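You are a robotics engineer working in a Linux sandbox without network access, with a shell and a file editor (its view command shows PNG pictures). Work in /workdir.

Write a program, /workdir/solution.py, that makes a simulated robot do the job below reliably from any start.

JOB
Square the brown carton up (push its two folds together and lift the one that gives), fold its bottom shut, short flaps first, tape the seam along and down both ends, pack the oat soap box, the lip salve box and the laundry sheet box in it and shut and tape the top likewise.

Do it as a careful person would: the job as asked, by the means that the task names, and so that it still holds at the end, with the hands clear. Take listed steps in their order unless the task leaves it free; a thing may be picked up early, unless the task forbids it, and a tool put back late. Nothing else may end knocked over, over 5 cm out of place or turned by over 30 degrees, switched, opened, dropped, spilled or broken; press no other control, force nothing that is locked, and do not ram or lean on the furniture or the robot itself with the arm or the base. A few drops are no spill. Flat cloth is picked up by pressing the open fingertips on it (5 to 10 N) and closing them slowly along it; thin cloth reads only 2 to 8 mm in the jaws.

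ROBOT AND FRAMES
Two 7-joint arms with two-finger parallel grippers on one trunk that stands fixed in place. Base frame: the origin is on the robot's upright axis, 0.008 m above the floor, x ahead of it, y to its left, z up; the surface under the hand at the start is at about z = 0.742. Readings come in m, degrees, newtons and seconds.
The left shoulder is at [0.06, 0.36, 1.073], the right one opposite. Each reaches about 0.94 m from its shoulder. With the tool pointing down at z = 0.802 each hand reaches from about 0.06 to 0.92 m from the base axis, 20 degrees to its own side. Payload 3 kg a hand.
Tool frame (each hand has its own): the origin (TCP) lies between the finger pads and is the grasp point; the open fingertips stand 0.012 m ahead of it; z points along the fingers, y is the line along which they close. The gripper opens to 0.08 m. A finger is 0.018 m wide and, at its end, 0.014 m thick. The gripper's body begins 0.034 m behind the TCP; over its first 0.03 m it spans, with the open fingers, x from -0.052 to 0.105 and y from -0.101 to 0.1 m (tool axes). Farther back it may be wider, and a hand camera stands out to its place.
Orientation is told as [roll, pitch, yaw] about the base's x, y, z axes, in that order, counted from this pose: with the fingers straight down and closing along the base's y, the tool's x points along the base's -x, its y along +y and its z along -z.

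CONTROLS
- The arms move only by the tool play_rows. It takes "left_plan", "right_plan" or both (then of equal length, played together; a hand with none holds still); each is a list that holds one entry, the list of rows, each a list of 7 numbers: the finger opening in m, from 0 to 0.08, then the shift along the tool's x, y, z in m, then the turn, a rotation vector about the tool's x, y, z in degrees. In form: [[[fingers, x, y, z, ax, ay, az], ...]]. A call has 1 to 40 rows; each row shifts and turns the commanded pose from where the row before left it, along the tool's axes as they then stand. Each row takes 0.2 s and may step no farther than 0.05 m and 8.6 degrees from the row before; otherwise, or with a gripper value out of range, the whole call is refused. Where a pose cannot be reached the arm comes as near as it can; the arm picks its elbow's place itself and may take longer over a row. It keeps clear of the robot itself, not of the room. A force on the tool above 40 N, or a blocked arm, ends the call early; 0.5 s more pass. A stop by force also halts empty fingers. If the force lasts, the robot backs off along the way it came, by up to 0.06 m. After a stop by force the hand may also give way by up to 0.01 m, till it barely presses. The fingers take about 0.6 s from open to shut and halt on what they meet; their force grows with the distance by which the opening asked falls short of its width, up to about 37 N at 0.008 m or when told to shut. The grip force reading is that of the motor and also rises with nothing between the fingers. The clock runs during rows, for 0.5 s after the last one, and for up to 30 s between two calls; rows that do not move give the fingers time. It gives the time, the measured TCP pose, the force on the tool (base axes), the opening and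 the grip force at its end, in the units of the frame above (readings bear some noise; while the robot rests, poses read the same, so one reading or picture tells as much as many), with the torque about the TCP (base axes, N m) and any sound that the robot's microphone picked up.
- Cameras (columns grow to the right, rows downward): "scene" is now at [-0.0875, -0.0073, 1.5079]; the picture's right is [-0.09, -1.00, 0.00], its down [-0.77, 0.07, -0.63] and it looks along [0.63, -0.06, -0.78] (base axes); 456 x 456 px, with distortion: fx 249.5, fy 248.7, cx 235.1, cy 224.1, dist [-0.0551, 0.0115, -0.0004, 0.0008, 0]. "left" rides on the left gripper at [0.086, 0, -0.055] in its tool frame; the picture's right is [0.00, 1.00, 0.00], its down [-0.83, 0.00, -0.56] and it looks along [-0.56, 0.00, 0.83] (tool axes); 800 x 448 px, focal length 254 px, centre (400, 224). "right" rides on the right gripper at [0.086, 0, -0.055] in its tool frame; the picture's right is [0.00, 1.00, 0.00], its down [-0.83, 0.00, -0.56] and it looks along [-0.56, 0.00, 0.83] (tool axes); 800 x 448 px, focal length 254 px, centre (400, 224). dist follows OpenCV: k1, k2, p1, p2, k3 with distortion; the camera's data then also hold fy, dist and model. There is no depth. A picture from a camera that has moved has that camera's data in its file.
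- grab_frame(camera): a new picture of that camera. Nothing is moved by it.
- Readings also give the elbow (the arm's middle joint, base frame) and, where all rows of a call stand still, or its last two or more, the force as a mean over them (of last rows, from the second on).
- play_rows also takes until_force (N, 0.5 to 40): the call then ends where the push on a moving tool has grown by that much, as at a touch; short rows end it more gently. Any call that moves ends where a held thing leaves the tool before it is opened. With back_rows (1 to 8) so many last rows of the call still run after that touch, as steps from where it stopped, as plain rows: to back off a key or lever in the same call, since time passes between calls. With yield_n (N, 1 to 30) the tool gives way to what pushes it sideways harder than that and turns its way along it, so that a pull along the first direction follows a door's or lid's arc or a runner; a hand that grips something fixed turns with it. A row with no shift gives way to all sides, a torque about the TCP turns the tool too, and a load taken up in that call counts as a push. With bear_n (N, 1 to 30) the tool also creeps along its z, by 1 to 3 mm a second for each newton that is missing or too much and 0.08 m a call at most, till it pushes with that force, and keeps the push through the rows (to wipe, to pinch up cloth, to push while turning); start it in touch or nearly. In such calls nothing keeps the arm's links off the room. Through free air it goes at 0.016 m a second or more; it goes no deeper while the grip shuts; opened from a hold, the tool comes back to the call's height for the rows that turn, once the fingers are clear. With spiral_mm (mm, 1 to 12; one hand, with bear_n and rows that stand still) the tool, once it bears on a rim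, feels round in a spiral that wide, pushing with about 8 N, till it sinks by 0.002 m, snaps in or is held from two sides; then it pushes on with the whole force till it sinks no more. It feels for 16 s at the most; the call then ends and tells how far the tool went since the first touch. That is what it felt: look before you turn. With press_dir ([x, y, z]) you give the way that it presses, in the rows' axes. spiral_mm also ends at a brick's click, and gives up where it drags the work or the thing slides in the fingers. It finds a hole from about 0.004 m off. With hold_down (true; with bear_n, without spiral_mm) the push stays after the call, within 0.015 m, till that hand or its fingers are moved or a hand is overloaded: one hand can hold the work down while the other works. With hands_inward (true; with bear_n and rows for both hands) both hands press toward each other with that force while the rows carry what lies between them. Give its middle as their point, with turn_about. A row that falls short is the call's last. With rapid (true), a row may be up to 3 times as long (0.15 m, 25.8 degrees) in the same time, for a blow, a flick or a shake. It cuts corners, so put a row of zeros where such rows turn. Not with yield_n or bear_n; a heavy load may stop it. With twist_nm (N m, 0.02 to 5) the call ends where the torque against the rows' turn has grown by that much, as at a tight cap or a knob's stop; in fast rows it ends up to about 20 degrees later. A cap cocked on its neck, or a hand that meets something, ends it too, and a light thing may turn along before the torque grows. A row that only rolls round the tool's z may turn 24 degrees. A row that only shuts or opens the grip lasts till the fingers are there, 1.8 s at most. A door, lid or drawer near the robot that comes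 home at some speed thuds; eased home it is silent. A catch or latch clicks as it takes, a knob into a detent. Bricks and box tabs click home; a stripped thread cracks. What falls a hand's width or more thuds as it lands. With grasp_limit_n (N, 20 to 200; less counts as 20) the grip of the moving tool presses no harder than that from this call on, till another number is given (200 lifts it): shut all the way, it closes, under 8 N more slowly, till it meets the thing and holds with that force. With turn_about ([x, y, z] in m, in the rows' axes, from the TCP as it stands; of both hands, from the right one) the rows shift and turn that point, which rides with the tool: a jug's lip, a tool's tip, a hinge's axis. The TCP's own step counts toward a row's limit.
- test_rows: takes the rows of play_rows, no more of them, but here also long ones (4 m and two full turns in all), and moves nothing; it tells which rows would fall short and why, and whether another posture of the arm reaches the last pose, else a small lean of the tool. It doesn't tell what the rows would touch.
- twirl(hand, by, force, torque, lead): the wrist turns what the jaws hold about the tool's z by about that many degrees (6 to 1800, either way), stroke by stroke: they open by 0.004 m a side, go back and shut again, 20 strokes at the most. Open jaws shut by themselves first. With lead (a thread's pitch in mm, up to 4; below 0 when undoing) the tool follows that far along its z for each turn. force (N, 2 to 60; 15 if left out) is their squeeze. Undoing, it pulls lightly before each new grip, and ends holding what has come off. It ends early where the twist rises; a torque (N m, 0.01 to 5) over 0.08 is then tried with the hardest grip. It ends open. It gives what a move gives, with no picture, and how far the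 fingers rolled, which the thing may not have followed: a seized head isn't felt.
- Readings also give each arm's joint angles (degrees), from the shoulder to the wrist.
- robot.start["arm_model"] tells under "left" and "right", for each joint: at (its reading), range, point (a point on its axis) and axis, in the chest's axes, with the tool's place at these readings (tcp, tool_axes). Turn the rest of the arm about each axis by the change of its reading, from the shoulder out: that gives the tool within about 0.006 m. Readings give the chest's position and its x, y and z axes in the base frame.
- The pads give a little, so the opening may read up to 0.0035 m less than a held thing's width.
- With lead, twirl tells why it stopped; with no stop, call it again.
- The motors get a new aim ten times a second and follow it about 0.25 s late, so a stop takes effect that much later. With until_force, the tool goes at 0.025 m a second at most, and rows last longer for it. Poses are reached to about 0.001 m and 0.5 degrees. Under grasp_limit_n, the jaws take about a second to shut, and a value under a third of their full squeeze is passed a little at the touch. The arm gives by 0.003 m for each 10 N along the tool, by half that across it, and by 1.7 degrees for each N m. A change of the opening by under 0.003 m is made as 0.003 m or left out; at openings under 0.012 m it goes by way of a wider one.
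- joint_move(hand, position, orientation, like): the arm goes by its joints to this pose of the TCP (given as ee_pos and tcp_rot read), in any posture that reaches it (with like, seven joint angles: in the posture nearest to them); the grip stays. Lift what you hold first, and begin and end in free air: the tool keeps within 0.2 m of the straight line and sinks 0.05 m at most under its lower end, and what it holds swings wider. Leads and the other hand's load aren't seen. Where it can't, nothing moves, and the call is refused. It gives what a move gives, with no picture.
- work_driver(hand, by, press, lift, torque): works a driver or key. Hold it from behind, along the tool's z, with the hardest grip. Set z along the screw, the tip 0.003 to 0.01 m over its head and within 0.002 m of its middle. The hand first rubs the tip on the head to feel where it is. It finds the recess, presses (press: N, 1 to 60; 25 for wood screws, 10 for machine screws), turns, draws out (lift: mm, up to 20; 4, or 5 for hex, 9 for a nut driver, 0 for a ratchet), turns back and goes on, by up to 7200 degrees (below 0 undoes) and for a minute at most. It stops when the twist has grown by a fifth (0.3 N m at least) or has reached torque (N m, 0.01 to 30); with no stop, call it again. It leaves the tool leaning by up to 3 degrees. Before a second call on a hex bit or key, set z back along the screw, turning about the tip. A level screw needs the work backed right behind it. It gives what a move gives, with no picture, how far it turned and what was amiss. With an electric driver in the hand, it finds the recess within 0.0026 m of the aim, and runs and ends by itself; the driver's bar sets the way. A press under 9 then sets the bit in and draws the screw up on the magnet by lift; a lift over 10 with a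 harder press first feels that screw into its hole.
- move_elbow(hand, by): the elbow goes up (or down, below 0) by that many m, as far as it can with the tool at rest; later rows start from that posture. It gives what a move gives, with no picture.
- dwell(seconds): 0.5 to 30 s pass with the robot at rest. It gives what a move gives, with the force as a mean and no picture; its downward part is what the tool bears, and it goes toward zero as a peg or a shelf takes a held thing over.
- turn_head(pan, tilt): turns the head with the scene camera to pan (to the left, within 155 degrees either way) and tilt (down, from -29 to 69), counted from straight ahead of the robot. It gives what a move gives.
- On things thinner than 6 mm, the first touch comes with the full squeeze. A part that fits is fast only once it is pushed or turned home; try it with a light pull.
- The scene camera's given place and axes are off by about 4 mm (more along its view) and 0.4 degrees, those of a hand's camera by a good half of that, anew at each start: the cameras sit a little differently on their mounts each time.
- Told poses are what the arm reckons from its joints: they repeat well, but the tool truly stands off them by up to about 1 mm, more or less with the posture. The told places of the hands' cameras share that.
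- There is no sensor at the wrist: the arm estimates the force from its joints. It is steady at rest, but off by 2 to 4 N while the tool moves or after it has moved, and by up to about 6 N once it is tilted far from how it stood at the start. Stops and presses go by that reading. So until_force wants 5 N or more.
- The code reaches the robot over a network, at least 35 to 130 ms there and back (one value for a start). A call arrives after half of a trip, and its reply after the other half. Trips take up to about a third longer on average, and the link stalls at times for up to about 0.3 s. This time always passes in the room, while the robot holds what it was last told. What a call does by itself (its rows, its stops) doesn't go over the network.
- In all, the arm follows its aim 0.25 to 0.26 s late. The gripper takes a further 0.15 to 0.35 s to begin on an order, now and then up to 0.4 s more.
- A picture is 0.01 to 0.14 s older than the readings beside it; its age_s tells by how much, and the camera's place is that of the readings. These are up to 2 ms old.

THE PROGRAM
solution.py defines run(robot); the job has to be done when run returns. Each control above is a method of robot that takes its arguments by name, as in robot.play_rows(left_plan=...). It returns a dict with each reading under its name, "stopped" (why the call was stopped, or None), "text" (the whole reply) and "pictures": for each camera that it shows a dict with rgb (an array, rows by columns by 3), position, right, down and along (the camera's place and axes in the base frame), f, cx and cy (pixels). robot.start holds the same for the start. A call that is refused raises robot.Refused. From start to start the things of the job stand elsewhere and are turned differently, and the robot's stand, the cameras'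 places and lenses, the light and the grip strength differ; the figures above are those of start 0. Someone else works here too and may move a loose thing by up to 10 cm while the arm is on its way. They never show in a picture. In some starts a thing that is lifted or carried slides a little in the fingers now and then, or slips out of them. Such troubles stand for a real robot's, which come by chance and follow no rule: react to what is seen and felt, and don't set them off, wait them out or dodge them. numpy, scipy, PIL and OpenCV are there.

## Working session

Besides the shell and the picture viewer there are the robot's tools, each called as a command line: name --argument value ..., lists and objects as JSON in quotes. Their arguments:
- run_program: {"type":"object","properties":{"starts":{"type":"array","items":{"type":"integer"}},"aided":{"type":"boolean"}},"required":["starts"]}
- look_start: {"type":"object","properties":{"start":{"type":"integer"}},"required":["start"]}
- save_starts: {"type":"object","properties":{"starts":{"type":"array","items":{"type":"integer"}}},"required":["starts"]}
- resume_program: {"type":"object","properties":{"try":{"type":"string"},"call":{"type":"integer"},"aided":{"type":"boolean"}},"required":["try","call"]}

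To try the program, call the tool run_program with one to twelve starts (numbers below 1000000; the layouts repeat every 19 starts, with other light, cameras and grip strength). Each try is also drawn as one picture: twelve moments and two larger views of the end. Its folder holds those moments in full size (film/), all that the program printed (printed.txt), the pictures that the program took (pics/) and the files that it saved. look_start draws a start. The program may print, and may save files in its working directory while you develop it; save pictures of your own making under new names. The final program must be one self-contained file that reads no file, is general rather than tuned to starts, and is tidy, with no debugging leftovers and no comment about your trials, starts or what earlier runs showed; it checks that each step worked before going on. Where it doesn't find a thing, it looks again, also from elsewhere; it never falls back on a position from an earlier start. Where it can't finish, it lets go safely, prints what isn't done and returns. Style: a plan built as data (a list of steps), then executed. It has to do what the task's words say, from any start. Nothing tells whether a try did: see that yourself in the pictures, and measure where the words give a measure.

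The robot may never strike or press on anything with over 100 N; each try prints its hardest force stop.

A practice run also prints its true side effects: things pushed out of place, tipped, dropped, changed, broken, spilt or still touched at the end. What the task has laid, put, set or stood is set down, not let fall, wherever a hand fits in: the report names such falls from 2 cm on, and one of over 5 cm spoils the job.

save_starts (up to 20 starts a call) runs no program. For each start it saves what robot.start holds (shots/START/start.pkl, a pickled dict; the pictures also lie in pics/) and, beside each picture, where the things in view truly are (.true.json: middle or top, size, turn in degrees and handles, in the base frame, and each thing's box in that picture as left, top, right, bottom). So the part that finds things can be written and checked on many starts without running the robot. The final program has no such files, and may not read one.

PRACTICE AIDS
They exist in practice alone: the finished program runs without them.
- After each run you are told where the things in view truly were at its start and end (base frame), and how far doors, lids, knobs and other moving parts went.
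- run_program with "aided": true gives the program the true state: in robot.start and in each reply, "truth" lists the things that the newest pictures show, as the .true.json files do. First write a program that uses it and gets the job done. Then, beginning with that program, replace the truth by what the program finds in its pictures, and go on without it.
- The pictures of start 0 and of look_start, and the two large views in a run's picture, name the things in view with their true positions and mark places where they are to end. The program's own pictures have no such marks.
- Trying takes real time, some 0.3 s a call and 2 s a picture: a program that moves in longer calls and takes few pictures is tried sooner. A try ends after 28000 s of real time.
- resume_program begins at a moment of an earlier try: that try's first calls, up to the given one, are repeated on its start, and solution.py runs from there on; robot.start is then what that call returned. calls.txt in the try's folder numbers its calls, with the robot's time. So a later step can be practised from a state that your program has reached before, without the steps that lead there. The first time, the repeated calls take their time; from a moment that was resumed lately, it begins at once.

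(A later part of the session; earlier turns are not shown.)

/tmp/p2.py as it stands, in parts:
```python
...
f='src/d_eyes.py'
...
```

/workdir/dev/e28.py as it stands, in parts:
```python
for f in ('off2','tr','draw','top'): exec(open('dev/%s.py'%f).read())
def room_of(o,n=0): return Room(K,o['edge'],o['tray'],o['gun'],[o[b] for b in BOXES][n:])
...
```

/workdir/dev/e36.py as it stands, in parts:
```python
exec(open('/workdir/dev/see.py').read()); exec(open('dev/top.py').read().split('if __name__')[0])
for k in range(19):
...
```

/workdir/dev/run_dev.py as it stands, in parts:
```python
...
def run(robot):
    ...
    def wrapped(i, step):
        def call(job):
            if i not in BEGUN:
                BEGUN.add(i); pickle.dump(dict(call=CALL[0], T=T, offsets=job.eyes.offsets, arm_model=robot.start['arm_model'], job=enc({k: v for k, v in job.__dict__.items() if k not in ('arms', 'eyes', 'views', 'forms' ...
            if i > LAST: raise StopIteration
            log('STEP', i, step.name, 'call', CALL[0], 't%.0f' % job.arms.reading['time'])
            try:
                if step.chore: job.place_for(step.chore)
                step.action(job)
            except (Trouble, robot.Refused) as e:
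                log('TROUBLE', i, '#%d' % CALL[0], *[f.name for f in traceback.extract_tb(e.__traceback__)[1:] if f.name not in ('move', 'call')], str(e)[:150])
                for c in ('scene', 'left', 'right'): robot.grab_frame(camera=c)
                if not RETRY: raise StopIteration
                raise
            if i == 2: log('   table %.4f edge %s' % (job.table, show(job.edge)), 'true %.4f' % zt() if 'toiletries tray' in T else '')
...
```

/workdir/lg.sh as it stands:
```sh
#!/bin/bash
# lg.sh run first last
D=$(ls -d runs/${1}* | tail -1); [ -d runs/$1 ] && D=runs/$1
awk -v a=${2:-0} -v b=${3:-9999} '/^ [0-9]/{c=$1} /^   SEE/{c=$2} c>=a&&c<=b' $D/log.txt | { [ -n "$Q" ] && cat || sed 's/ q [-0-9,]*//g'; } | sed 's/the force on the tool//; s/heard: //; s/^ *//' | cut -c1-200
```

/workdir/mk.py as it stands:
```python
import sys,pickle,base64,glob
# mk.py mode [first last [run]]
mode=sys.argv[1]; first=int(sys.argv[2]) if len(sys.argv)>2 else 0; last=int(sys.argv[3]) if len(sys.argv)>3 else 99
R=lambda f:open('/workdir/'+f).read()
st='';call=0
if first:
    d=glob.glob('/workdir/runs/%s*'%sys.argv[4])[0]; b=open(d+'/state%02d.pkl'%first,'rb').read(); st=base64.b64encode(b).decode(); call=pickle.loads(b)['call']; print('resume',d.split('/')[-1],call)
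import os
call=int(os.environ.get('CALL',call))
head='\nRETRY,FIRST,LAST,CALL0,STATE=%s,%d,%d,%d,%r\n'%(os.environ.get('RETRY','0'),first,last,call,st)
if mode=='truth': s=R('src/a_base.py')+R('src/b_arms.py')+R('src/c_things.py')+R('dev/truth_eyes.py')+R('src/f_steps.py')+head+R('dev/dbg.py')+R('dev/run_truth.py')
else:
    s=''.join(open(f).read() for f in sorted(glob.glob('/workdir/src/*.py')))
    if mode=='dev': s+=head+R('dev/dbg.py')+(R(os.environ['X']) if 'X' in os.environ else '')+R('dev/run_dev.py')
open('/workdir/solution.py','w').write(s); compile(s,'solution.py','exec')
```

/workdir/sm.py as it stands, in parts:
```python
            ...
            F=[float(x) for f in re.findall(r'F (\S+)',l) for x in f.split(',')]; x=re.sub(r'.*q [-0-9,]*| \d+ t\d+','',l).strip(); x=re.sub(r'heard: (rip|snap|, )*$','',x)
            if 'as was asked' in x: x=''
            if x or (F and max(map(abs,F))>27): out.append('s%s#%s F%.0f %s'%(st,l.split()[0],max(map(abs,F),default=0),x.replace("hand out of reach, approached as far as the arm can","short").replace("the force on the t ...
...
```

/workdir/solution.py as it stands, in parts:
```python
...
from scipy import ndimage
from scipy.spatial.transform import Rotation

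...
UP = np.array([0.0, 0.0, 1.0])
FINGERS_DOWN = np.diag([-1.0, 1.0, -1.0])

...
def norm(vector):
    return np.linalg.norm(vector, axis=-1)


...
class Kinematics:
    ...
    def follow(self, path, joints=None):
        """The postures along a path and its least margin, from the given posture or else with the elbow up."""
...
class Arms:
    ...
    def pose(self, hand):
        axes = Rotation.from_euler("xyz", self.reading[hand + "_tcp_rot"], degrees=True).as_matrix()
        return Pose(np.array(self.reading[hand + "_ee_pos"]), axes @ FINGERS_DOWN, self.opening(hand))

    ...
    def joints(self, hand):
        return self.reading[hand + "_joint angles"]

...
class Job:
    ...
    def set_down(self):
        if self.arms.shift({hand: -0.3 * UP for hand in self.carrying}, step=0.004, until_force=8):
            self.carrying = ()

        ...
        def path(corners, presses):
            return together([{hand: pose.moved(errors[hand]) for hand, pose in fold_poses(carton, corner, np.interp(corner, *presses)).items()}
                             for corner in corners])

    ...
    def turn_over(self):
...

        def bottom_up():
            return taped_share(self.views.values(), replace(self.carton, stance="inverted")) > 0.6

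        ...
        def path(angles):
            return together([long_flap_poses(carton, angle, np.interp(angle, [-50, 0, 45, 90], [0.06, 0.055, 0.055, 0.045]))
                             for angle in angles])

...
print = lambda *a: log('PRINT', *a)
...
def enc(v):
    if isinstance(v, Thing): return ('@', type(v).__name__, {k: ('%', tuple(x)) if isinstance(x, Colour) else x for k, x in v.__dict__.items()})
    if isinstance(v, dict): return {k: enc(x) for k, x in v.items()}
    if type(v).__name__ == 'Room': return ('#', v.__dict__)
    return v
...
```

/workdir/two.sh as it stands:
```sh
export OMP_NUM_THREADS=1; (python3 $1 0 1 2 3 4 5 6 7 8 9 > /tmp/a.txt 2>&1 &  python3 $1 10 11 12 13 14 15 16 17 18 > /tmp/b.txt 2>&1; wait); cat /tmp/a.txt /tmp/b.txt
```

run_program --starts '[51,53,54,55,66]' --aided true

```text
start 51: the program ran to its end; ended at 160 s after 78 calls; force stops 0; side effects: none; picture: runs/048_start51/film.png
truly, at the start (base frame, m): brown carton middle [0.707, -0.277, 0.753], turned -109.0 degrees; oat soap box middle [0.794, -0.029, 0.771], turned 61.0 degrees; brown carton inside top [0.665, -0.262, 0.83], turned -109.0 degrees; lip salve box middle [0.723, 0.016, 0.766], turned 52.0 degrees; laundry sheet box middle [0.656, 0.059, 0.77], turned 59.0 degrees; brown carton back bottom flap middle [0.575, -0.39, 0.762], turned to 0.0 degrees (shut 90.0, open 0.0); brown carton front bottom flap middle [0.623, -0.248, 0.753], turned to 0.0 degrees (shut 90.0, open 0.0); brown carton left bottom flap middle [0.638, -0.216, 0.759], turned to 0.0 degrees (shut 90.0, open 0.0); brown carton right bottom flap middle [0.568, -0.425, 0.755], turned to -0.0 degrees (shut 90.0, open 0.0); toiletries tray middle [0.727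, 0.014, 0.756], turned 57.0 degrees; brown carton back wall middle [0.659, -0.419, 0.762], turned to 178.0 degrees (shut 90.0, open 0.0); brown carton left wall middle [0.719, -0.243, 0.759], turned to 2.0 degrees (shut 90.0, open 0.0); brown carton back top flap middle [0.744, -0.447, 0.762], turned to 0.0 degrees (shut 90.0, open 0.0); brown carton front top flap middle [0.792, -0.305, 0.753], turned to 0.0 degrees (shut 90.0, open 0.0); brown carton left top flap middle [0.799, -0.27, 0.759], turned to 0.0 degrees (shut 90.0, open 0.0)
truly, at the end (base frame, m): brown carton middle [0.583, -0.223, 0.878], turned -30.0 degrees; oat soap box middle [0.794, -0.029, 0.771], turned 61.0 degrees; brown carton inside top [0.621, -0.157, 0.922], turned -30.0 degrees; lip salve box middle [0.723, 0.016, 0.766], turned 52.0 degrees; laundry sheet box middle [0.656, 0.059, 0.77], turned 59.0 degrees; brown carton left bottom flap middle [0.528, -0.103, 0.963], turned to 0.1 degrees (shut 90.0, open 0.0); brown carton front bottom flap middle [0.583, -0.223, 0.966], turned to 0.1 degrees (shut 90.0, open 0.0); brown carton right bottom flap middle [0.721, -0.215, 0.963], turned to 0.0 degrees (shut 90.0, open 0.0); brown carton back bottom flap middle [0.667, -0.094, 0.966], turned to -1.1 degrees (shut 90.0, open 0.0); brown carton left wall middle [0.528, -0.103, 0.878], turned to 86.8 degrees (shut 90.0, open 0.0); brown carton right wall middle [0.721, -0.215, 0.878], turned to 86.8 degrees (shut 90.0, open 0.0); brown carton back wall middle [0.666, -0.094, 0.878], turned to 93.2 degrees (shut 90.0, open 0.0); brown carton left top flap middle [0.528, -0.103, 0.793], turned to 0.1 degrees (shut 90.0, open 0.0); brown carton right top flap middle [0.721, -0.215, 0.793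], turned to 0.0 degrees (shut 90.0, open 0.0); brown carton front top flap middle [0.583, -0.223, 0.789], turned to 0.2 degrees (shut 90.0, open 0.0); brown carton back top flap middle [0.666, -0.094, 0.789], turned to 0.1 degrees (shut 90.0, open 0.0)
truly, parts that move: brown carton back bottom flap turns from 90 (shut) to 0 (open) degrees: 0 at the start, -1.1 to 0.4 on the way, -1.1 at the end; brown carton front bottom flap turns from 90 (shut) to 0 (open) degrees: 0 at the start, 0 to 0.1 on the way, 0.1 at the end; brown carton left bottom flap turns from 90 (shut) to 0 (open) degrees: 0 at the start, 0 to 0.1 on the way, 0.1 at the end; brown carton right bottom flap turns from 90 (shut) to 0 (open) degrees: -0 at the start, -0 to -0 on the way, 0 at the end; brown carton back wall turns from 90 (shut) to 0 (open) degrees: 178 at the start, 46.6 to 178 on the way, 93.2 at the end; brown carton left wall turns from 90 (shut) to 0 (open) degrees: 2 at the start, 2 to 133.4 on the way, 86.8 at the end; brown carton back top flap turns from 90 (shut) to 0 (open) degrees: 0 at the start, 0 to 0.1 on the way, 0.1 at the end; brown carton front top flap turns from 90 (shut) to 0 (open) degrees: 0 at the start, 0 to 0.2 on the way, 0.2 at the end

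start 53: the program ran to its end; ended at 165 s after 74 calls; force stops 0; side effects: none; picture: runs/048_start53/film.png
truly, at the start (base frame, m): brown carton middle [0.691, -0.191, 0.76], turned -99.0 degrees; oat soap box middle [0.608, 0.09, 0.778], turned -75.0 degrees; brown carton inside top [0.647, -0.184, 0.836], turned -99.0 degrees; lip salve box middle [0.69, 0.106, 0.773], turned -84.0 degrees; laundry sheet box middle [0.769, 0.12, 0.777], turned -77.0 degrees; toiletries tray middle [0.686, 0.105, 0.763], turned -79.0 degrees; brown carton back bottom flap middle [0.581, -0.325, 0.769], turned to 0.0 degrees (shut 90.0, open 0.0); brown carton back wall middle [0.669, -0.339, 0.769], turned to 178.0 degrees (shut 90.0, open 0.0); brown carton front bottom flap middle [0.604, -0.177, 0.76], turned to 0.0 degrees (shut 90.0, open 0.0); brown carton left bottom flap middle [0.613, -0.143, 0.766], turned to 0.0 degrees (shut 90.0, open 0.0); brown carton back top flap middle [0.756, -0.352, 0.769], turned to 0.0 degrees (shut 90.0, open 0.0); brown carton left wall middle [0.697, -0.156, 0.766], turned to 2.0 degrees (shut 90.0, open 0.0); brown carton front top flap middle [0.779, -0.204, 0.76], turned to 0.0 degrees (shut 90.0, open 0.0); brown carton left top flap middle [0.781, -0.169, 0.766], turned to 0.0 degrees (shut 90.0, open 0.0)
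truly, at the end (base frame, m): brown carton middle [0.625, -0.226, 0.884], turned -20.0 degrees; oat soap box middle [0.608, 0.09, 0.778], turned -75.0 degrees; brown carton inside top [0.651, -0.154, 0.929], turned -20.0 degrees; lip salve box middle [0.69, 0.106, 0.773], turned -84.0 degrees; laundry sheet box middle [0.769, 0.12, 0.777], turned -77.0 degrees; brown carton front bottom flap middle [0.625, -0.226, 0.973], turned to 0.0 degrees (shut 90.0, open 0.0); brown carton left bottom flap middle [0.55, -0.118, 0.969], turned to 0.1 degrees (shut 90.0, open 0.0); brown carton back bottom flap middle [0.686, -0.086, 0.973], turned to 0.1 degrees (shut 90.0, open 0.0); brown carton right bottom flap middle [0.761, -0.194, 0.969], turned to 0.0 degrees (shut 90.0, open 0.0); brown carton left wall middle [0.55, -0.118, 0.884], turned to 85.9 degrees (shut 90.0, open 0.0); brown carton back wall middle [0.686, -0.086, 0.884], turned to 94.1 degrees (shut 90.0, open 0.0); brown carton right wall middle [0.761, -0.194, 0.884], turned to 85.9 degrees (shut 90.0, open 0.0); brown carton left top flap middle [0.55, -0.118, 0.8], turned to 0.1 degrees (shut 90.0, open 0.0); brown carton front top flap middle [0.625, -0.226, 0.796], turned to 0.3 degrees (shut 90.0, open 0.0); brown carton back top flap middle [0.686, -0.086, 0.796], turned to 0.0 degrees (shut 90.0, open 0.0); brown carton right top flap middle [0.761, -0.194, 0.8], turned to 0.0 degrees (shut 90.0, open 0.0)
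truly, parts that move: brown carton back bottom flap turns from 90 (shut) to 0 (open) degrees: 0 at the start, -0.1 to 0.1 on the way, 0.1 at the end; brown carton back wall turns from 90 (shut) to 0 (open) degrees: 178 at the start, 47 to 178 on the way, 94.1 at the end; brown carton front bottom flap turns from 90 (shut) to 0 (open) degrees: 0 at the start, 0 to 0 on the way, 0 at the end; brown carton left bottom flap turns from 90 (shut) to 0 (open) degrees: 0 at the start, 0 to 0.1 on the way, 0.1 at the end; brown carton back top flap turns from 90 (shut) to 0 (open) degrees: 0 at the start, 0 to 0 on the way, 0 at the end; brown carton left wall turns from 90 (shut) to 0 (open) degrees: 2 at the start, 2 to 133 on the way, 85.9 at the end; brown carton front top flap turns from 90 (shut) to 0 (open) degrees: 0 at the start, 0 to 0.3 on the way, 0.3 at the end; brown carton left top flap turns from 90 (shut) to 0 (open) degrees: 0 at the start, 0 to 0.1 on the way, 0.1 at the end

start 54: the program ran to its end; ended at 179 s after 78 calls; force stops 0; side effects: none; picture: runs/048_start54/film.png
truly, at the start (base frame, m): brown carton middle [0.672, -0.286, 0.756], turned -100.0 degrees; oat soap box middle [0.649, -0.081, 0.774], turned 14.0 degrees; brown carton inside top [0.628, -0.278, 0.832], turned -100.0 degrees; lip salve box middle [0.634, 0.002, 0.769], turned 5.0 degrees; laundry sheet box middle [0.621, 0.08, 0.773], turned 12.0 degrees; brown carton back bottom flap middle [0.559, -0.418, 0.765], turned to 0.0 degrees (shut 90.0, open 0.0); brown carton front bottom flap middle [0.585, -0.271, 0.756], turned to 0.0 degrees (shut 90.0, open 0.0); brown carton left bottom flap middle [0.594, -0.237, 0.762], turned to 0.0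 degrees (shut 90.0, open 0.0); brown carton back wall middle [0.647, -0.433, 0.765], turned to 178.0 degrees (shut 90.0, open 0.0); toiletries tray middle [0.635, -0.002, 0.759], turned 10.0 degrees; brown carton left wall middle [0.678, -0.251, 0.762], turned to 2.0 degrees (shut 90.0, open 0.0); brown carton back top flap middle [0.734, -0.448, 0.765], turned to 0.0 degrees (shut 90.0, open 0.0); brown carton front top flap middle [0.76, -0.3, 0.756], turned to 0.0 degrees (shut 90.0, open 0.0); brown carton left top flap middle [0.762, -0.265, 0.762], turned to 0.0 degrees (shut 90.0, open 0.0)
truly, at the end (base frame, m): brown carton middle [0.518, -0.335, 0.88], turned -30.0 degrees; oat soap box middle [0.649, -0.081, 0.774], turned 14.0 degrees; brown carton inside top [0.557, -0.269, 0.925], turned -30.0 degrees; lip salve box middle [0.634, 0.002, 0.769], turned 5.0 degrees; laundry sheet box middle [0.621, 0.08, 0.773], turned 12.0 degrees; brown carton left bottom flap middle [0.464, -0.215, 0.965], turned to 0.1 degrees (shut 90.0, open 0.0); brown carton front bottom flap middle [0.518, -0.335, 0.969], turned to 0.0 degrees (shut 90.0, open 0.0); brown carton back bottom flap middle [0.603, -0.206, 0.969], turned to -0.6 degrees (shut 90.0, open 0.0); brown carton right bottom flap middle [0.657, -0.327, 0.965], turned to 0.0 degrees (shut 90.0, open 0.0); brown carton left wall middle [0.464, -0.215, 0.88], turned to 86.4 degrees (shut 90.0, open 0.0); brown carton right wall middle [0.657, -0.327, 0.88], turned to 86.4 degrees (shut 90.0, open 0.0); brown carton back wall middle [0.603, -0.207, 0.88], turned to 93.6 degrees (shut 90.0, open 0.0); brown carton left top flap middle [0.464, -0.215, 0.796], turned to 0.1 degrees (shut 90.0, open 0.0);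 brown carton right top flap middle [0.657, -0.327, 0.796], turned to 0.0 degrees (shut 90.0, open 0.0); brown carton front top flap middle [0.518, -0.335, 0.792], turned to 0.4 degrees (shut 90.0, open 0.0); brown carton back top flap middle [0.603, -0.207, 0.792], turned to 0.0 degrees (shut 90.0, open 0.0)
truly, parts that move: brown carton back bottom flap turns from 90 (shut) to 0 (open) degrees: 0 at the start, -0.6 to 0 on the way, -0.6 at the end; brown carton front bottom flap turns from 90 (shut) to 0 (open) degrees: 0 at the start, 0 to 0 on the way, 0 at the end; brown carton left bottom flap turns from 90 (shut) to 0 (open) degrees: 0 at the start, 0 to 0.1 on the way, 0.1 at the end; brown carton back wall turns from 90 (shut) to 0 (open) degrees: 178 at the start, 46.4 to 178 on the way, 93.6 at the end; brown carton left wall turns from 90 (shut) to 0 (open) degrees: 2 at the start, 2 to 133.7 on the way, 86.4 at the end; brown carton back top flap turns from 90 (shut) to 0 (open) degrees: 0 at the start, 0 to 0 on the way, 0 at the end; brown carton front top flap turns from 90 (shut) to 0 (open) degrees: 0 at the start, 0 to 0.4 on the way, 0.4 at the end; brown carton left top flap turns from 90 (shut) to 0 (open) degrees: 0 at the start, 0 to 0.1 on the way, 0.1 at the end

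start 55: the program ran to its end; ended at 174 s after 88 calls; force stops 0; side effects: none; picture: runs/048_start55/film.png
truly, at the start (base frame, m): oat soap box middle [0.641, 0.201, 0.768], turned -175.0 degrees; brown carton inside top [0.514, -0.201, 0.827], turned -61.0 degrees; lip salve box middle [0.643, 0.118, 0.763], turned 176.0 degrees; laundry sheet box middle [0.645, 0.038, 0.767], turned -177.0 degrees; toiletries tray middle [0.643, 0.122, 0.753], turned -179.0 degrees; brown carton back bottom flap middle [0.547, -0.354, 0.759], turned to 0.0 degrees (shut 90.0, open 0.0); brown carton back wall middle [0.625, -0.311, 0.759], turned to 178.0 degrees (shut 90.0, open 0.0); orange t-shirt middle [0.918, 0.257, 0.784], its own corners (two of the hem, then the upper outer ends) [[0.923, 0.177, 0.754], [0.914, 0.25, 0.754], [1.016, 0.306, 0.753], [0.841, 0.201, 0.753]], the middle of its top edge [0.94, 0.341, 0.757], 21% lying open; washing tub middle [0.927, 0.254, 0.783], turned -90.0 degrees; brown carton front bottom flap middle [0.475, -0.222, 0.75], turned to 0.0 degrees (shut 90.0, open 0.0); brown carton back top flap middle [0.703, -0.269, 0.759], turned to 0.0 degrees (shut 90.0, open 0.0); brown carton left bottom flap middle [0.462, -0.189, 0.756], turned to 0.0 degrees (shut 90.0, open 0.0); brown carton left top flap middle [0.611, -0.108, 0.756], turned to 0.0 degrees (shut 90.0, open 0.0); brown carton left wall middle [0.536, -0.149, 0.756], turned to 2.0 degrees (shut 90.0, open 0.0); brown carton front top flap middle [0.631, -0.137, 0.75], turned to 0.0 degrees (shut 90.0, open 0.0); red tape gun middle [0.642, -0.607, 0.777], turned 17.0 degrees
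truly, at the end (base frame, m): brown carton middle [0.554, -0.2, 0.875], turned -20.0 degrees; oat soap box middle [0.641, 0.201, 0.768], turned -175.0 degrees; brown carton inside top [0.58, -0.127, 0.919], turned -20.0 degrees; lip salve box middle [0.643, 0.118, 0.763], turned 176.0 degrees; laundry sheet box middle [0.645, 0.038, 0.767], turned -177.0 degrees; brown carton front bottom flap middle [0.554, -0.2, 0.964], turned to 0.0 degrees (shut 90.0, open 0.0); brown carton left bottom flap middle [0.478, -0.091, 0.96], turned to 0.1 degrees (shut 90.0, open 0.0); brown carton back bottom flap middle [0.613, -0.057, 0.964], turned to -0.5 degrees (shut 90.0, open 0.0); brown carton right bottom flap middle [0.689, -0.167, 0.96], turned to 0.0 degrees (shut 90.0, open 0.0); brown carton left wall middle [0.478, -0.091, 0.875], turned to 87.0 degrees (shut 90.0, open 0.0); brown carton back wall middle [0.613, -0.058, 0.875], turned to 93.0 degrees (shut 90.0, open 0.0); brown carton right wall middle [0.689, -0.166, 0.875], turned to 87.0 degrees (shut 90.0, open 0.0); brown carton left top flap middle [0.478, -0.091, 0.79], turned to 0.1 degrees (shut 90.0, open 0.0); brown carton front top flap middle [0.554, -0.199, 0.786], turned to 0.4 degrees (shut 90.0, open 0.0); brown carton back top flap middle [0.613, -0.058, 0.786], turned to 0.0 degrees (shut 90.0, open 0.0); brown carton right top flap middle [0.689, -0.167, 0.79], turned to 0.0 degrees (shut 90.0, open 0.0)
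truly, parts that move: brown carton back bottom flap turns from 90 (shut) to 0 (open) degrees: 0 at the start, -0.6 to 0.1 on the way, -0.5 at the end; brown carton back wall turns from 90 (shut) to 0 (open) degrees: 178 at the start, 46.3 to 178 on the way, 93 at the end; brown carton front bottom flap turns from 90 (shut) to 0 (open) degrees: 0 at the start, 0 to 0.1 on the way, 0 at the end; brown carton back top flap turns from 90 (shut) to 0 (open) degrees: 0 at the start, 0 to 0 on the way, 0 at the end; brown carton left bottom flap turns from 90 (shut) to 0 (open) degrees: 0 at the start, 0 to 0.1 on the way, 0.1 at the end; brown carton left top flap turns from 90 (shut) to 0 (open) degrees: 0 at the start, 0 to 0.1 on the way, 0.1 at the end; brown carton left wall turns from 90 (shut) to 0 (open) degrees: 2 at the start, 2 to 133.7 on the way, 87 at the end; brown carton front top flap turns from 90 (shut) to 0 (open) degrees: 0 at the start, 0 to 0.4 on the way, 0.4 at the end

start 66: the program ran to its end; ended at 185 s after 93 calls; force stops 0; side effects: none; picture: runs/048_start66/film.png
truly, at the start (base frame, m): brown carton middle [0.628, -0.282, 0.753], turned -63.0 degrees; oat soap box middle [0.67, 0.023, 0.771], turned -10.0 degrees; brown carton inside top [0.589, -0.302, 0.829], turned -63.0 degrees; lip salve box middle [0.691, 0.104, 0.766], turned -19.0 degrees; laundry sheet box middle [0.711, 0.182, 0.77], turned -12.0 degrees; toiletries tray middle [0.69, 0.1, 0.756], turned -14.0 degrees; brown carton back bottom flap middle [0.618, -0.456, 0.762], turned to 0.0 degrees (shut 90.0, open 0.0); brown carton front bottom flap middle [0.549, -0.323, 0.753], turned to 0.0 degrees (shut 90.0, open 0.0); brown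 carton left bottom flap middle [0.537, -0.289, 0.759], turned to 0.0 degrees (shut 90.0, open 0.0); brown carton back wall middle [0.697, -0.415, 0.762], turned to 178.0 degrees (shut 90.0, open 0.0); brown carton left wall middle [0.612, -0.251, 0.759], turned to 2.0 degrees (shut 90.0, open 0.0); red tape gun middle [0.667, -0.62, 0.78], turned 21.0 degrees; brown carton back top flap middle [0.776, -0.375, 0.762], turned to 0.0 degrees (shut 90.0, open 0.0); brown carton front top flap middle [0.708, -0.241, 0.753], turned to 0.0 degrees (shut 90.0, open 0.0); brown carton left top flap middle [0.688, -0.212, 0.759], turned to 0.0 degrees (shut 90.0, open 0.0)
truly, at the end (base frame, m): brown carton middle [0.584, -0.198, 0.877], turned -20.0 degrees; oat soap box middle [0.67, 0.023, 0.771], turned -10.0 degrees; brown carton inside top [0.61, -0.126, 0.922], turned -20.0 degrees; lip salve box middle [0.691, 0.104, 0.766], turned -19.0 degrees; laundry sheet box middle [0.711, 0.182, 0.77], turned -12.0 degrees; brown carton front bottom flap middle [0.584, -0.198, 0.966], turned to 0.1 degrees (shut 90.0, open 0.0); brown carton left bottom flap middle [0.508, -0.09, 0.962], turned to 0.1 degrees (shut 90.0, open 0.0); brown carton back bottom flap middle [0.642, -0.055, 0.966], turned to -0.6 degrees (shut 90.0, open 0.0); brown carton right bottom flap middle [0.718, -0.165, 0.962], turned to 0.0 degrees (shut 90.0, open 0.0); brown carton left wall middle [0.508, -0.09, 0.877], turned to 87.4 degrees (shut 90.0, open 0.0); brown carton back wall middle [0.642, -0.056, 0.877], turned to 92.6 degrees (shut 90.0, open 0.0); brown carton right wall middle [0.718, -0.164, 0.877], turned to 87.4 degrees (shut 90.0, open 0.0); brown carton left top flap middle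 [0.508, -0.09, 0.793], turned to 0.1 degrees (shut 90.0, open 0.0); brown carton front top flap middle [0.584, -0.198, 0.789], turned to 0.2 degrees (shut 90.0, open 0.0); brown carton back top flap middle [0.642, -0.056, 0.789], turned to 0.1 degrees (shut 90.0, open 0.0); brown carton right top flap middle [0.718, -0.165, 0.793], turned to 0.0 degrees (shut 90.0, open 0.0)
truly, parts that move: brown carton back bottom flap turns from 90 (shut) to 0 (open) degrees: 0 at the start, -0.6 to 0.2 on the way, -0.6 at the end; brown carton front bottom flap turns from 90 (shut) to 0 (open) degrees: 0 at the start, 0 to 0.1 on the way, 0.1 at the end; brown carton left bottom flap turns from 90 (shut) to 0 (open) degrees: 0 at the start, 0 to 0.1 on the way, 0.1 at the end; brown carton back wall turns from 90 (shut) to 0 (open) degrees: 178 at the start, 46.2 to 178 on the way, 92.6 at the end; brown carton left wall turns from 90 (shut) to 0 (open) degrees: 2 at the start, 2 to 133.8 on the way, 87.4 at the end; brown carton back top flap turns from 90 (shut) to 0 (open) degrees: 0 at the start, 0 to 0.1 on the way, 0.1 at the end; brown carton front top flap turns from 90 (shut) to 0 (open) degrees: 0 at the start, 0 to 0.2 on the way, 0.2 at the end; brown carton left top flap turns from 90 (shut) to 0 (open) degrees: 0 at the start, 0 to 0.1 on the way, 0.1 at the end
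```

```bash
cd /workdir && python3 sm.py 048
```

```text
== 048_start51 s0#5 carton 5,-1,-5/0.0 c0 f0,0,0,0 | s1#10 carton0 5,-1,-5/0.0 c0 f0,0,0,0 | CRASH Traceback (most recent call last):
    ~~~~~~~~~~~^^^^^
  File "solution.py", line 1801, in call
    BEGUN.add(i); pickle.dump(dict(call=CALL[0], T=T, offsets=job.eyes.offsets, arm_model=robot.start['arm_model'], job=enc({k: v for k, v in job.__dict__.items() if k not in ('arms', 'eyes', 'views', 'forms')})), open('state%02d.pkl' % i, 'wb'))
                  ~~~~~~~~~~~^^^^^^^^^^^^^^^^^^^^^^^^^^^^^^^^^^^^^^^^^^^^^^^^^^^^^^^^^^^^^^^^^^^^^^^^^^^^^^^^^^^^^^^^^^^^^^^^^^^^^^^^^^^^^^^^^^^^^^^^^^^^^^^^^^^^^^^^^^^^^^^^^^^^^^^^^^^^^^^^^^^^^^^^^^^^^^^^^^^^^^^^^^^^^^^^^^^^^^^^^^^^^^^^^^^^^^^^^
_pickle.PicklingError: Can't pickle <class '<run_path>.Job'>: import of module '<run_path>' failed


== 048_start53 CRASH Traceback (most recent call last):
    ~~~~~~~~~~~^^^^^
  File "solution.py", line 1801, in call
    BEGUN.add(i); pickle.dump(dict(call=CALL[0], T=T, offsets=job.eyes.offsets, arm_model=robot.start['arm_model'], job=enc({k: v for k, v in job.__dict__.items() if k not in ('arms', 'eyes', 'views', 'forms')})), open('state%02d.pkl' % i, 'wb'))
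                  ~~~~~~~~~~~^^^^^^^^^^^^^^^^^^^^^^^^^^^^^^^^^^^^^^^^^^^^^^^^^^^^^^^^^^^^^^^^^^^^^^^^^^^^^^^^^^^^^^^^^^^^^^^^^^^^^^^^^^^^^^^^^^^^^^^^^^^^^^^^^^^^^^^^^^^^^^^^^^^^^^^^^^^^^^^^^^^^^^^^^^^^^^^^^^^^^^^^^^^^^^^^^^^^^^^^^^^^^^^^^^^^^^^^^
_pickle.PicklingError: Can't pickle <class '<run_path>.Job'>: import of module '<run_path>' failed


== 048_start54 s3 chose m2#6 5s | s3 chose m2#2 3s | CRASH Traceback (most recent call last):
    ~~~~~~~~~~~^^^^^
  File "solution.py", line 1801, in call
    BEGUN.add(i); pickle.dump(dict(call=CALL[0], T=T, offsets=job.eyes.offsets, arm_model=robot.start['arm_model'], job=enc({k: v for k, v in job.__dict__.items() if k not in ('arms', 'eyes', 'views', 'forms')})), open('state%02d.pkl' % i, 'wb'))
                  ~~~~~~~~~~~^^^^^^^^^^^^^^^^^^^^^^^^^^^^^^^^^^^^^^^^^^^^^^^^^^^^^^^^^^^^^^^^^^^^^^^^^^^^^^^^^^^^^^^^^^^^^^^^^^^^^^^^^^^^^^^^^^^^^^^^^^^^^^^^^^^^^^^^^^^^^^^^^^^^^^^^^^^^^^^^^^^^^^^^^^^^^^^^^^^^^^^^^^^^^^^^^^^^^^^^^^^^^^^^^^^^^^^^^
_pickle.PicklingError: Can't pickle <class '<run_path>.Job'>: import of module '<run_path>' failed


== 048_start55 CRASH Traceback (most recent call last):
    ~~~~~~~~~~~^^^^^
  File "solution.py", line 1801, in call
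    BEGUN.add(i); pickle.dump(dict(call=CALL[0], T=T, offsets=job.eyes.offsets, arm_model=robot.start['arm_model'], job=enc({k: v for k, v in job.__dict__.items() if k not in ('arms', 'eyes', 'views', 'forms')})), open('state%02d.pkl' % i, 'wb'))
                  ~~~~~~~~~~~^^^^^^^^^^^^^^^^^^^^^^^^^^^^^^^^^^^^^^^^^^^^^^^^^^^^^^^^^^^^^^^^^^^^^^^^^^^^^^^^^^^^^^^^^^^^^^^^^^^^^^^^^^^^^^^^^^^^^^^^^^^^^^^^^^^^^^^^^^^^^^^^^^^^^^^^^^^^^^^^^^^^^^^^^^^^^^^^^^^^^^^^^^^^^^^^^^^^^^^^^^^^^^^^^^^^^^^^^
_pickle.PicklingError: Can't pickle <class '<run_path>.Job'>: import of module '<run_path>' failed


== 048_start66 s5 chose m3#1 1s | CRASH Traceback (most recent call last):
    ~~~~~~~~~~~^^^^^
  File "solution.py", line 1801, in call
    BEGUN.add(i); pickle.dump(dict(call=CALL[0], T=T, offsets=job.eyes.offsets, arm_model=robot.start['arm_model'], job=enc({k: v for k, v in job.__dict__.items() if k not in ('arms', 'eyes', 'views', 'forms')})), open('state%02d.pkl' % i, 'wb'))
                  ~~~~~~~~~~~^^^^^^^^^^^^^^^^^^^^^^^^^^^^^^^^^^^^^^^^^^^^^^^^^^^^^^^^^^^^^^^^^^^^^^^^^^^^^^^^^^^^^^^^^^^^^^^^^^^^^^^^^^^^^^^^^^^^^^^^^^^^^^^^^^^^^^^^^^^^^^^^^^^^^^^^^^^^^^^^^^^^^^^^^^^^^^^^^^^^^^^^^^^^^^^^^^^^^^^^^^^^^^^^^^^^^^^^^
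_pickle.PicklingError: Can't pickle <class '<run_path>.Job'>: import of module '<run_path>' failed
```

```bash
cd /workdir && sed -i "s/('arms', 'eyes', 'views', 'forms')/('arms', 'eyes', 'views', 'forms', 'put_back')/" dev/run_dev.py && sed -i "s/print('\\\\n'.join(L\[-7:\]))/print('\\\\n'.join(l[:120] for l in L[-7:] if l.strip(' ~^')))/" sm.py && cat > dev/mock.py <<'E'
# offline smoke test of solution.py: ideal world, no pictures.  mock.py layouts...
import os,sys,pickle,shutil
import numpy as np
os.chdir('/workdir'); G={}
exec(''.join(open('dev/%s.py'%f).read().split('if __name__')[0]+'\n' for f in ('off2','tr','draw','top')),G)
for k in map(int,sys.argv[1:]):
    M={'__name__':'m'}; import types; sys.modules['m']=types.ModuleType('m'); exec(compile(open('/workdir/solution.py').read(),'solution.py','exec'),M)
    o=G['layout'](k); S=G['S0']; H=M['HANDS']; R=M['Rotation']; K=G['K']; rep=M['replace']
    conv=lambda t:M[type(t).__name__](**t.__dict__)
    class Robot:
        class Refused(Exception): pass
        def __init__(s): s.start=S; s.o=dict(S,text='heard: rip, snap',stopped=None); s.n=0; s.low=[]
        def pose(s,h): return G['Pose'](np.array(s.o[h+'_ee_pos']),R.from_euler('xyz',s.o[h+'_tcp_rot'],degrees=True).as_matrix()@M['FINGERS_DOWN'],s.o[h+'_width'])
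        def put(s,h,p,q): s.o.update({h+'_ee_pos':p.place,h+'_tcp_rot':R.from_matrix(p.axes@M['FINGERS_DOWN']).as_euler('xyz',degrees=True),h+'_width':p.opening,h+'_joint angles':np.degrees(q)})
        def play_rows(s,**kw):
            s.n+=1; s.o['stopped']=None
            for h in H:
                if h+'_plan' not in kw: continue
                P=[s.pose(h)]
                for r in kw[h+'_plan'][0]:
                    assert 0<=r[0]<=0.08 and np.linalg.norm(r[1:4])<=0.05 and np.linalg.norm(r[4:])<=8.6,r
                    P.append(G['Pose'](P[-1].place+P[-1].axes@r[1:4],P[-1].axes@M['turn'](r[4:],1),r[0]))
                    if 'until_force' in kw and P[-1].place[2]<o['carton'].foot[2]+(0.025 if kw['until_force']==8 else 0.014): s.o['stopped']='as was asked'; break
                q,m=K[h].follow(P[::4]+P[-1:],s.o[h+'_joint angles']); s.put(h,P[-1],q[-1]); n=len(P)
                if m<-1: s.low.append('%s:%s%d'%([f.f_code.co_name for f,_ in __import__('traceback').walk_stack(sys._getframe()) if isinstance(f.f_locals.get('self'),JOB)][0],h[0],m))
            s.o['time']+=0.2*n+0.5; return dict(s.o)
        def joint_move(s,hand,position,orientation,like):
            s.o.update({hand+'_ee_pos':position,hand+'_tcp_rot':orientation,hand+'_joint angles':like}); s.o['time']+=2.5; return dict(s.o,stopped=None)
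        def dwell(s,seconds): s.o['time']+=seconds; return dict(s.o)
        def grab_frame(s,camera): return dict(s.o)
    JOB=M.get('_Job',M['Job']); turned=[0]
    def fc(v,c,reach,height=0): return conv(o['carton']) if height else c
    def fb(v,b,reach): return rep(b,**{a:getattr(next(o[n] for n in M['BOXES'] if o[n].size==b.size),a) for a in ('foot','heading')}) if reach==0.35 else b
    def ts(v,c):
        if sys._getframe(1).f_code.co_name!='bottom_up': return 1
        turned[0]+=1; return turned[0]<2
    M.update(find_carton=fc,still_there=lambda v,c:True,find_gun=lambda v,g,r:conv(o['gun']),find_box=fb,taped_share=ts,find_table_edge=lambda v,c:conv(o['edge']),best_fit=lambda v,f:f[-1])
    M['Eyes'].views=lambda s,*c:[None]*len(c); M['Arms'].holds=lambda s,h,w:True
    shutil.rmtree('/tmp/mock%d'%k,ignore_errors=True); os.makedirs('/tmp/mock%d'%k); os.chdir('/tmp/mock%d'%k)
    r=Robot(); M['run'](r); print(k,'t%.0f'%r.o['time'],*r.low,*([l[:150] for l in open('log.txt').read().split('\n')[-4:] if not l.startswith((' ','STEP')) or 'File' in l] if os.path.exists('log.txt') else []),flush=True); os.chdir('/workdir')
E
RETRY=1 python3 mk.py dev && time bash two.sh dev/mock.py 2>&1 | cut -c1-200 | head -30; grep -h "CHOSE" runs/048_start66/log.txt; ./lg.sh 048_start66 70 93 | cut -c1-130
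```

```text
Traceback (most recent call last):
  File "/workdir/dev/mock.py", line 8, in <module>
    o=G['layout'](k); S=G['S0']; H=M['HANDS']; R=M['Rotation']; K=G['K']; rep=M['replace']
  File "<string>", line 46, in layout
AttributeError: Can't get attribute 'Carton' on <module '__main__' from '/workdir/dev/mock.py'>
Traceback (most recent call last):
  File "/workdir/dev/mock.py", line 8, in <module>
    o=G['layout'](k); S=G['S0']; H=M['HANDS']; R=M['Rotation']; K=G['K']; rep=M['replace']
  File "<string>", line 46, in layout
AttributeError: Can't get attribute 'Carton' on <module '__main__' from '/workdir/dev/mock.py'>
   CHOSE ['(619,-289,751) 15.1 lyi c2.0 f0,0,0,0', '(600,-220,751) 3.1 lyi c2.0 f0,0,0,0'] m16#0 0s
   CHOSE ['(575,-236,751) 11.6 lyi c2.0 f0,0,0,0', '(570,-212,751) 11.6 lyi c2.0 f0,0,0,0'] m15#4 0s
   CHOSE (614,-130,751) 70.0 inv c90.0 f0,0,0,0 m3#1 1s
70 t134 | r 574,-230,868 F 0,0,4 w55.1
71 t144
72 t149 | r 596,-338,911 F 0,2,2 w54.5
73 t150 | l 518,45,1021 F 1,-1,1 w60.0 | r 596,-338,1022 F 1,-0,0 w54.5
74 t153 | r 597,-359,1160 F 0,-0,0 w54.5
75 t157 | l 506,-110,1160 F 0,-2,-1 w60.0
76 t158 | l 506,-110,1160 F 0,-2,-1 w80.0 | r 596,-360,1160 F 0,-1,1 w79.5
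SEE 78 carton r0.25 true (575,-224,751) 11.8 lyi c90.5 f0,0,0,0 err NONE 
SEE 78 carton r0.25 true (575,-224,751) 11.8 lyi c90.5 f0,0,0,0 err NONE 
SEE 78 carton r0.25 true (575,-224,751) 11.8 lyi c90.5 f0,0,0,0 err -2,-0,0/-0.4 c0 f0,0,0,0 q0.66,0.96
SEE 78 carton r0.25 true (575,-224,751) 11.8 lyi c90.5 f0,0,0,0 err -2,-0,0/-0.4 c0 f0,0,0,0 q0.66,0.96
STEP 5 stand the carton bottom up call 78 t158
CHOSE (614,-130,751) 70.0 inv c90.0 f0,0,0,0 m3#1 1s
79 t162 | r 440,-500,1111 F 2,0,1 w79.5
80 t166 | l 408,-201,1021 F 2,-4,2 w80.0
81 t167 | l 408,-201,906 F 1,-5,2 w49.9 | r 440,-500,1111 F 1,0,-0 w79.5
SEE 83 carton r0 true (575,-224,751) 11.8 lyi c90.5 f0,0,0,0 err -2,-0,0/-0.4 c0 f0,0,0,0 q0.60,0.88
84 t169 | l 458,-205,906 F 2,-4,1 w49.9
85 t170 | l 458,-205,906 F 2,-5,1 w3.5
86 t177 | l 602,-44,988 F -0,-0,1 w3.5
87 t178 | l 602,-44,988 F -1,-0,1 w40.3
88 t180 | l 602,-44,1081 F 0,-0,-2 w40.3 | r 440,-500,1111 F 0,-0,0 w79.5
89 t181 | l 548,-14,1196 F -0,-1,0 w40.3
90 t184 | r 638,-262,1196 F -1,-1,0 w79.5
91 t185 | l 547,-14,1196 F 2,-0,-2 w80.0 | r 637,-262,1197 F -1,-1,0 w79.5
SEE 93 carton r0.25 true (613,-127,751) 70.6 inv c87.4 f0,0,0,-1 err NONE 
SEE 93 carton r0.25 true (613,-127,751) 70.6 inv c87.4 f0,0,0,-1 err -1,-0,0/-0.4 c1 f-0,0,-0,1 q0.59,0.89
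CRASH Traceback (most recent call last):
File "solution.py", line 1815, in run
try: _run(robot); log('END t%.0f' % job.arms.reading['time'])
~~~~^^^^^^^
File "solution.py", line 1682, in run
step.action(job)
~~~~~~~~~~~^^^^^
File "solution.py", line 1801, in call
BEGUN.add(i); pickle.dump(dict(call=CALL[0], T=T, offsets=job.eyes.offsets, arm_model=robot.start['arm_model'], job=enc({k: v for 
~~~~~~~~~~~^^^^^^^^^^^^^^^^^^^^^^^^^^^^^^^^^^^^^^^^^^^^^^^^^^^^^^^^^^^^^^^^^^^^^^^^^^^^^^^^^^^^^^^^^^^^^^^^^^^^^^^^^^^^^^^^^^^^^^^
_pickle.PicklingError: Can't pickle <class '<run_path>.Job'>: import of module '<run_path>' failed

real	0m0.411s
user	0m0.670s
sys	0m0.078s
```

```bash
cd /workdir && sed -i "s/os.chdir('\/workdir'); G={}/os.chdir('\/workdir'); G=globals()/" dev/mock.py && time bash two.sh dev/mock.py 2>&1 | cut -c1-200 | head -40
```

```text
0 t764 END t764 
1 t758 END t758 
2 t749 END t749 
3 t775 END t775 
4 t764 END t764 
5 t749 END t749 
6 t766 END t766 
7 t860 END t860 
8 t707 END t707 
9 t840 END t840 
10 t708 END t708 
11 t872 END t872 
12 t811 END t811 
13 t760 lay_tape:r-5 put_gun_back:r-3 END t760 
14 t716 END t716 
15 t789 END t789 
16 t779 END t779 
17 t827 END t827 
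18 t767 END t767 
real	3m54.298s
user	7m41.759s
sys	0m0.604s
```

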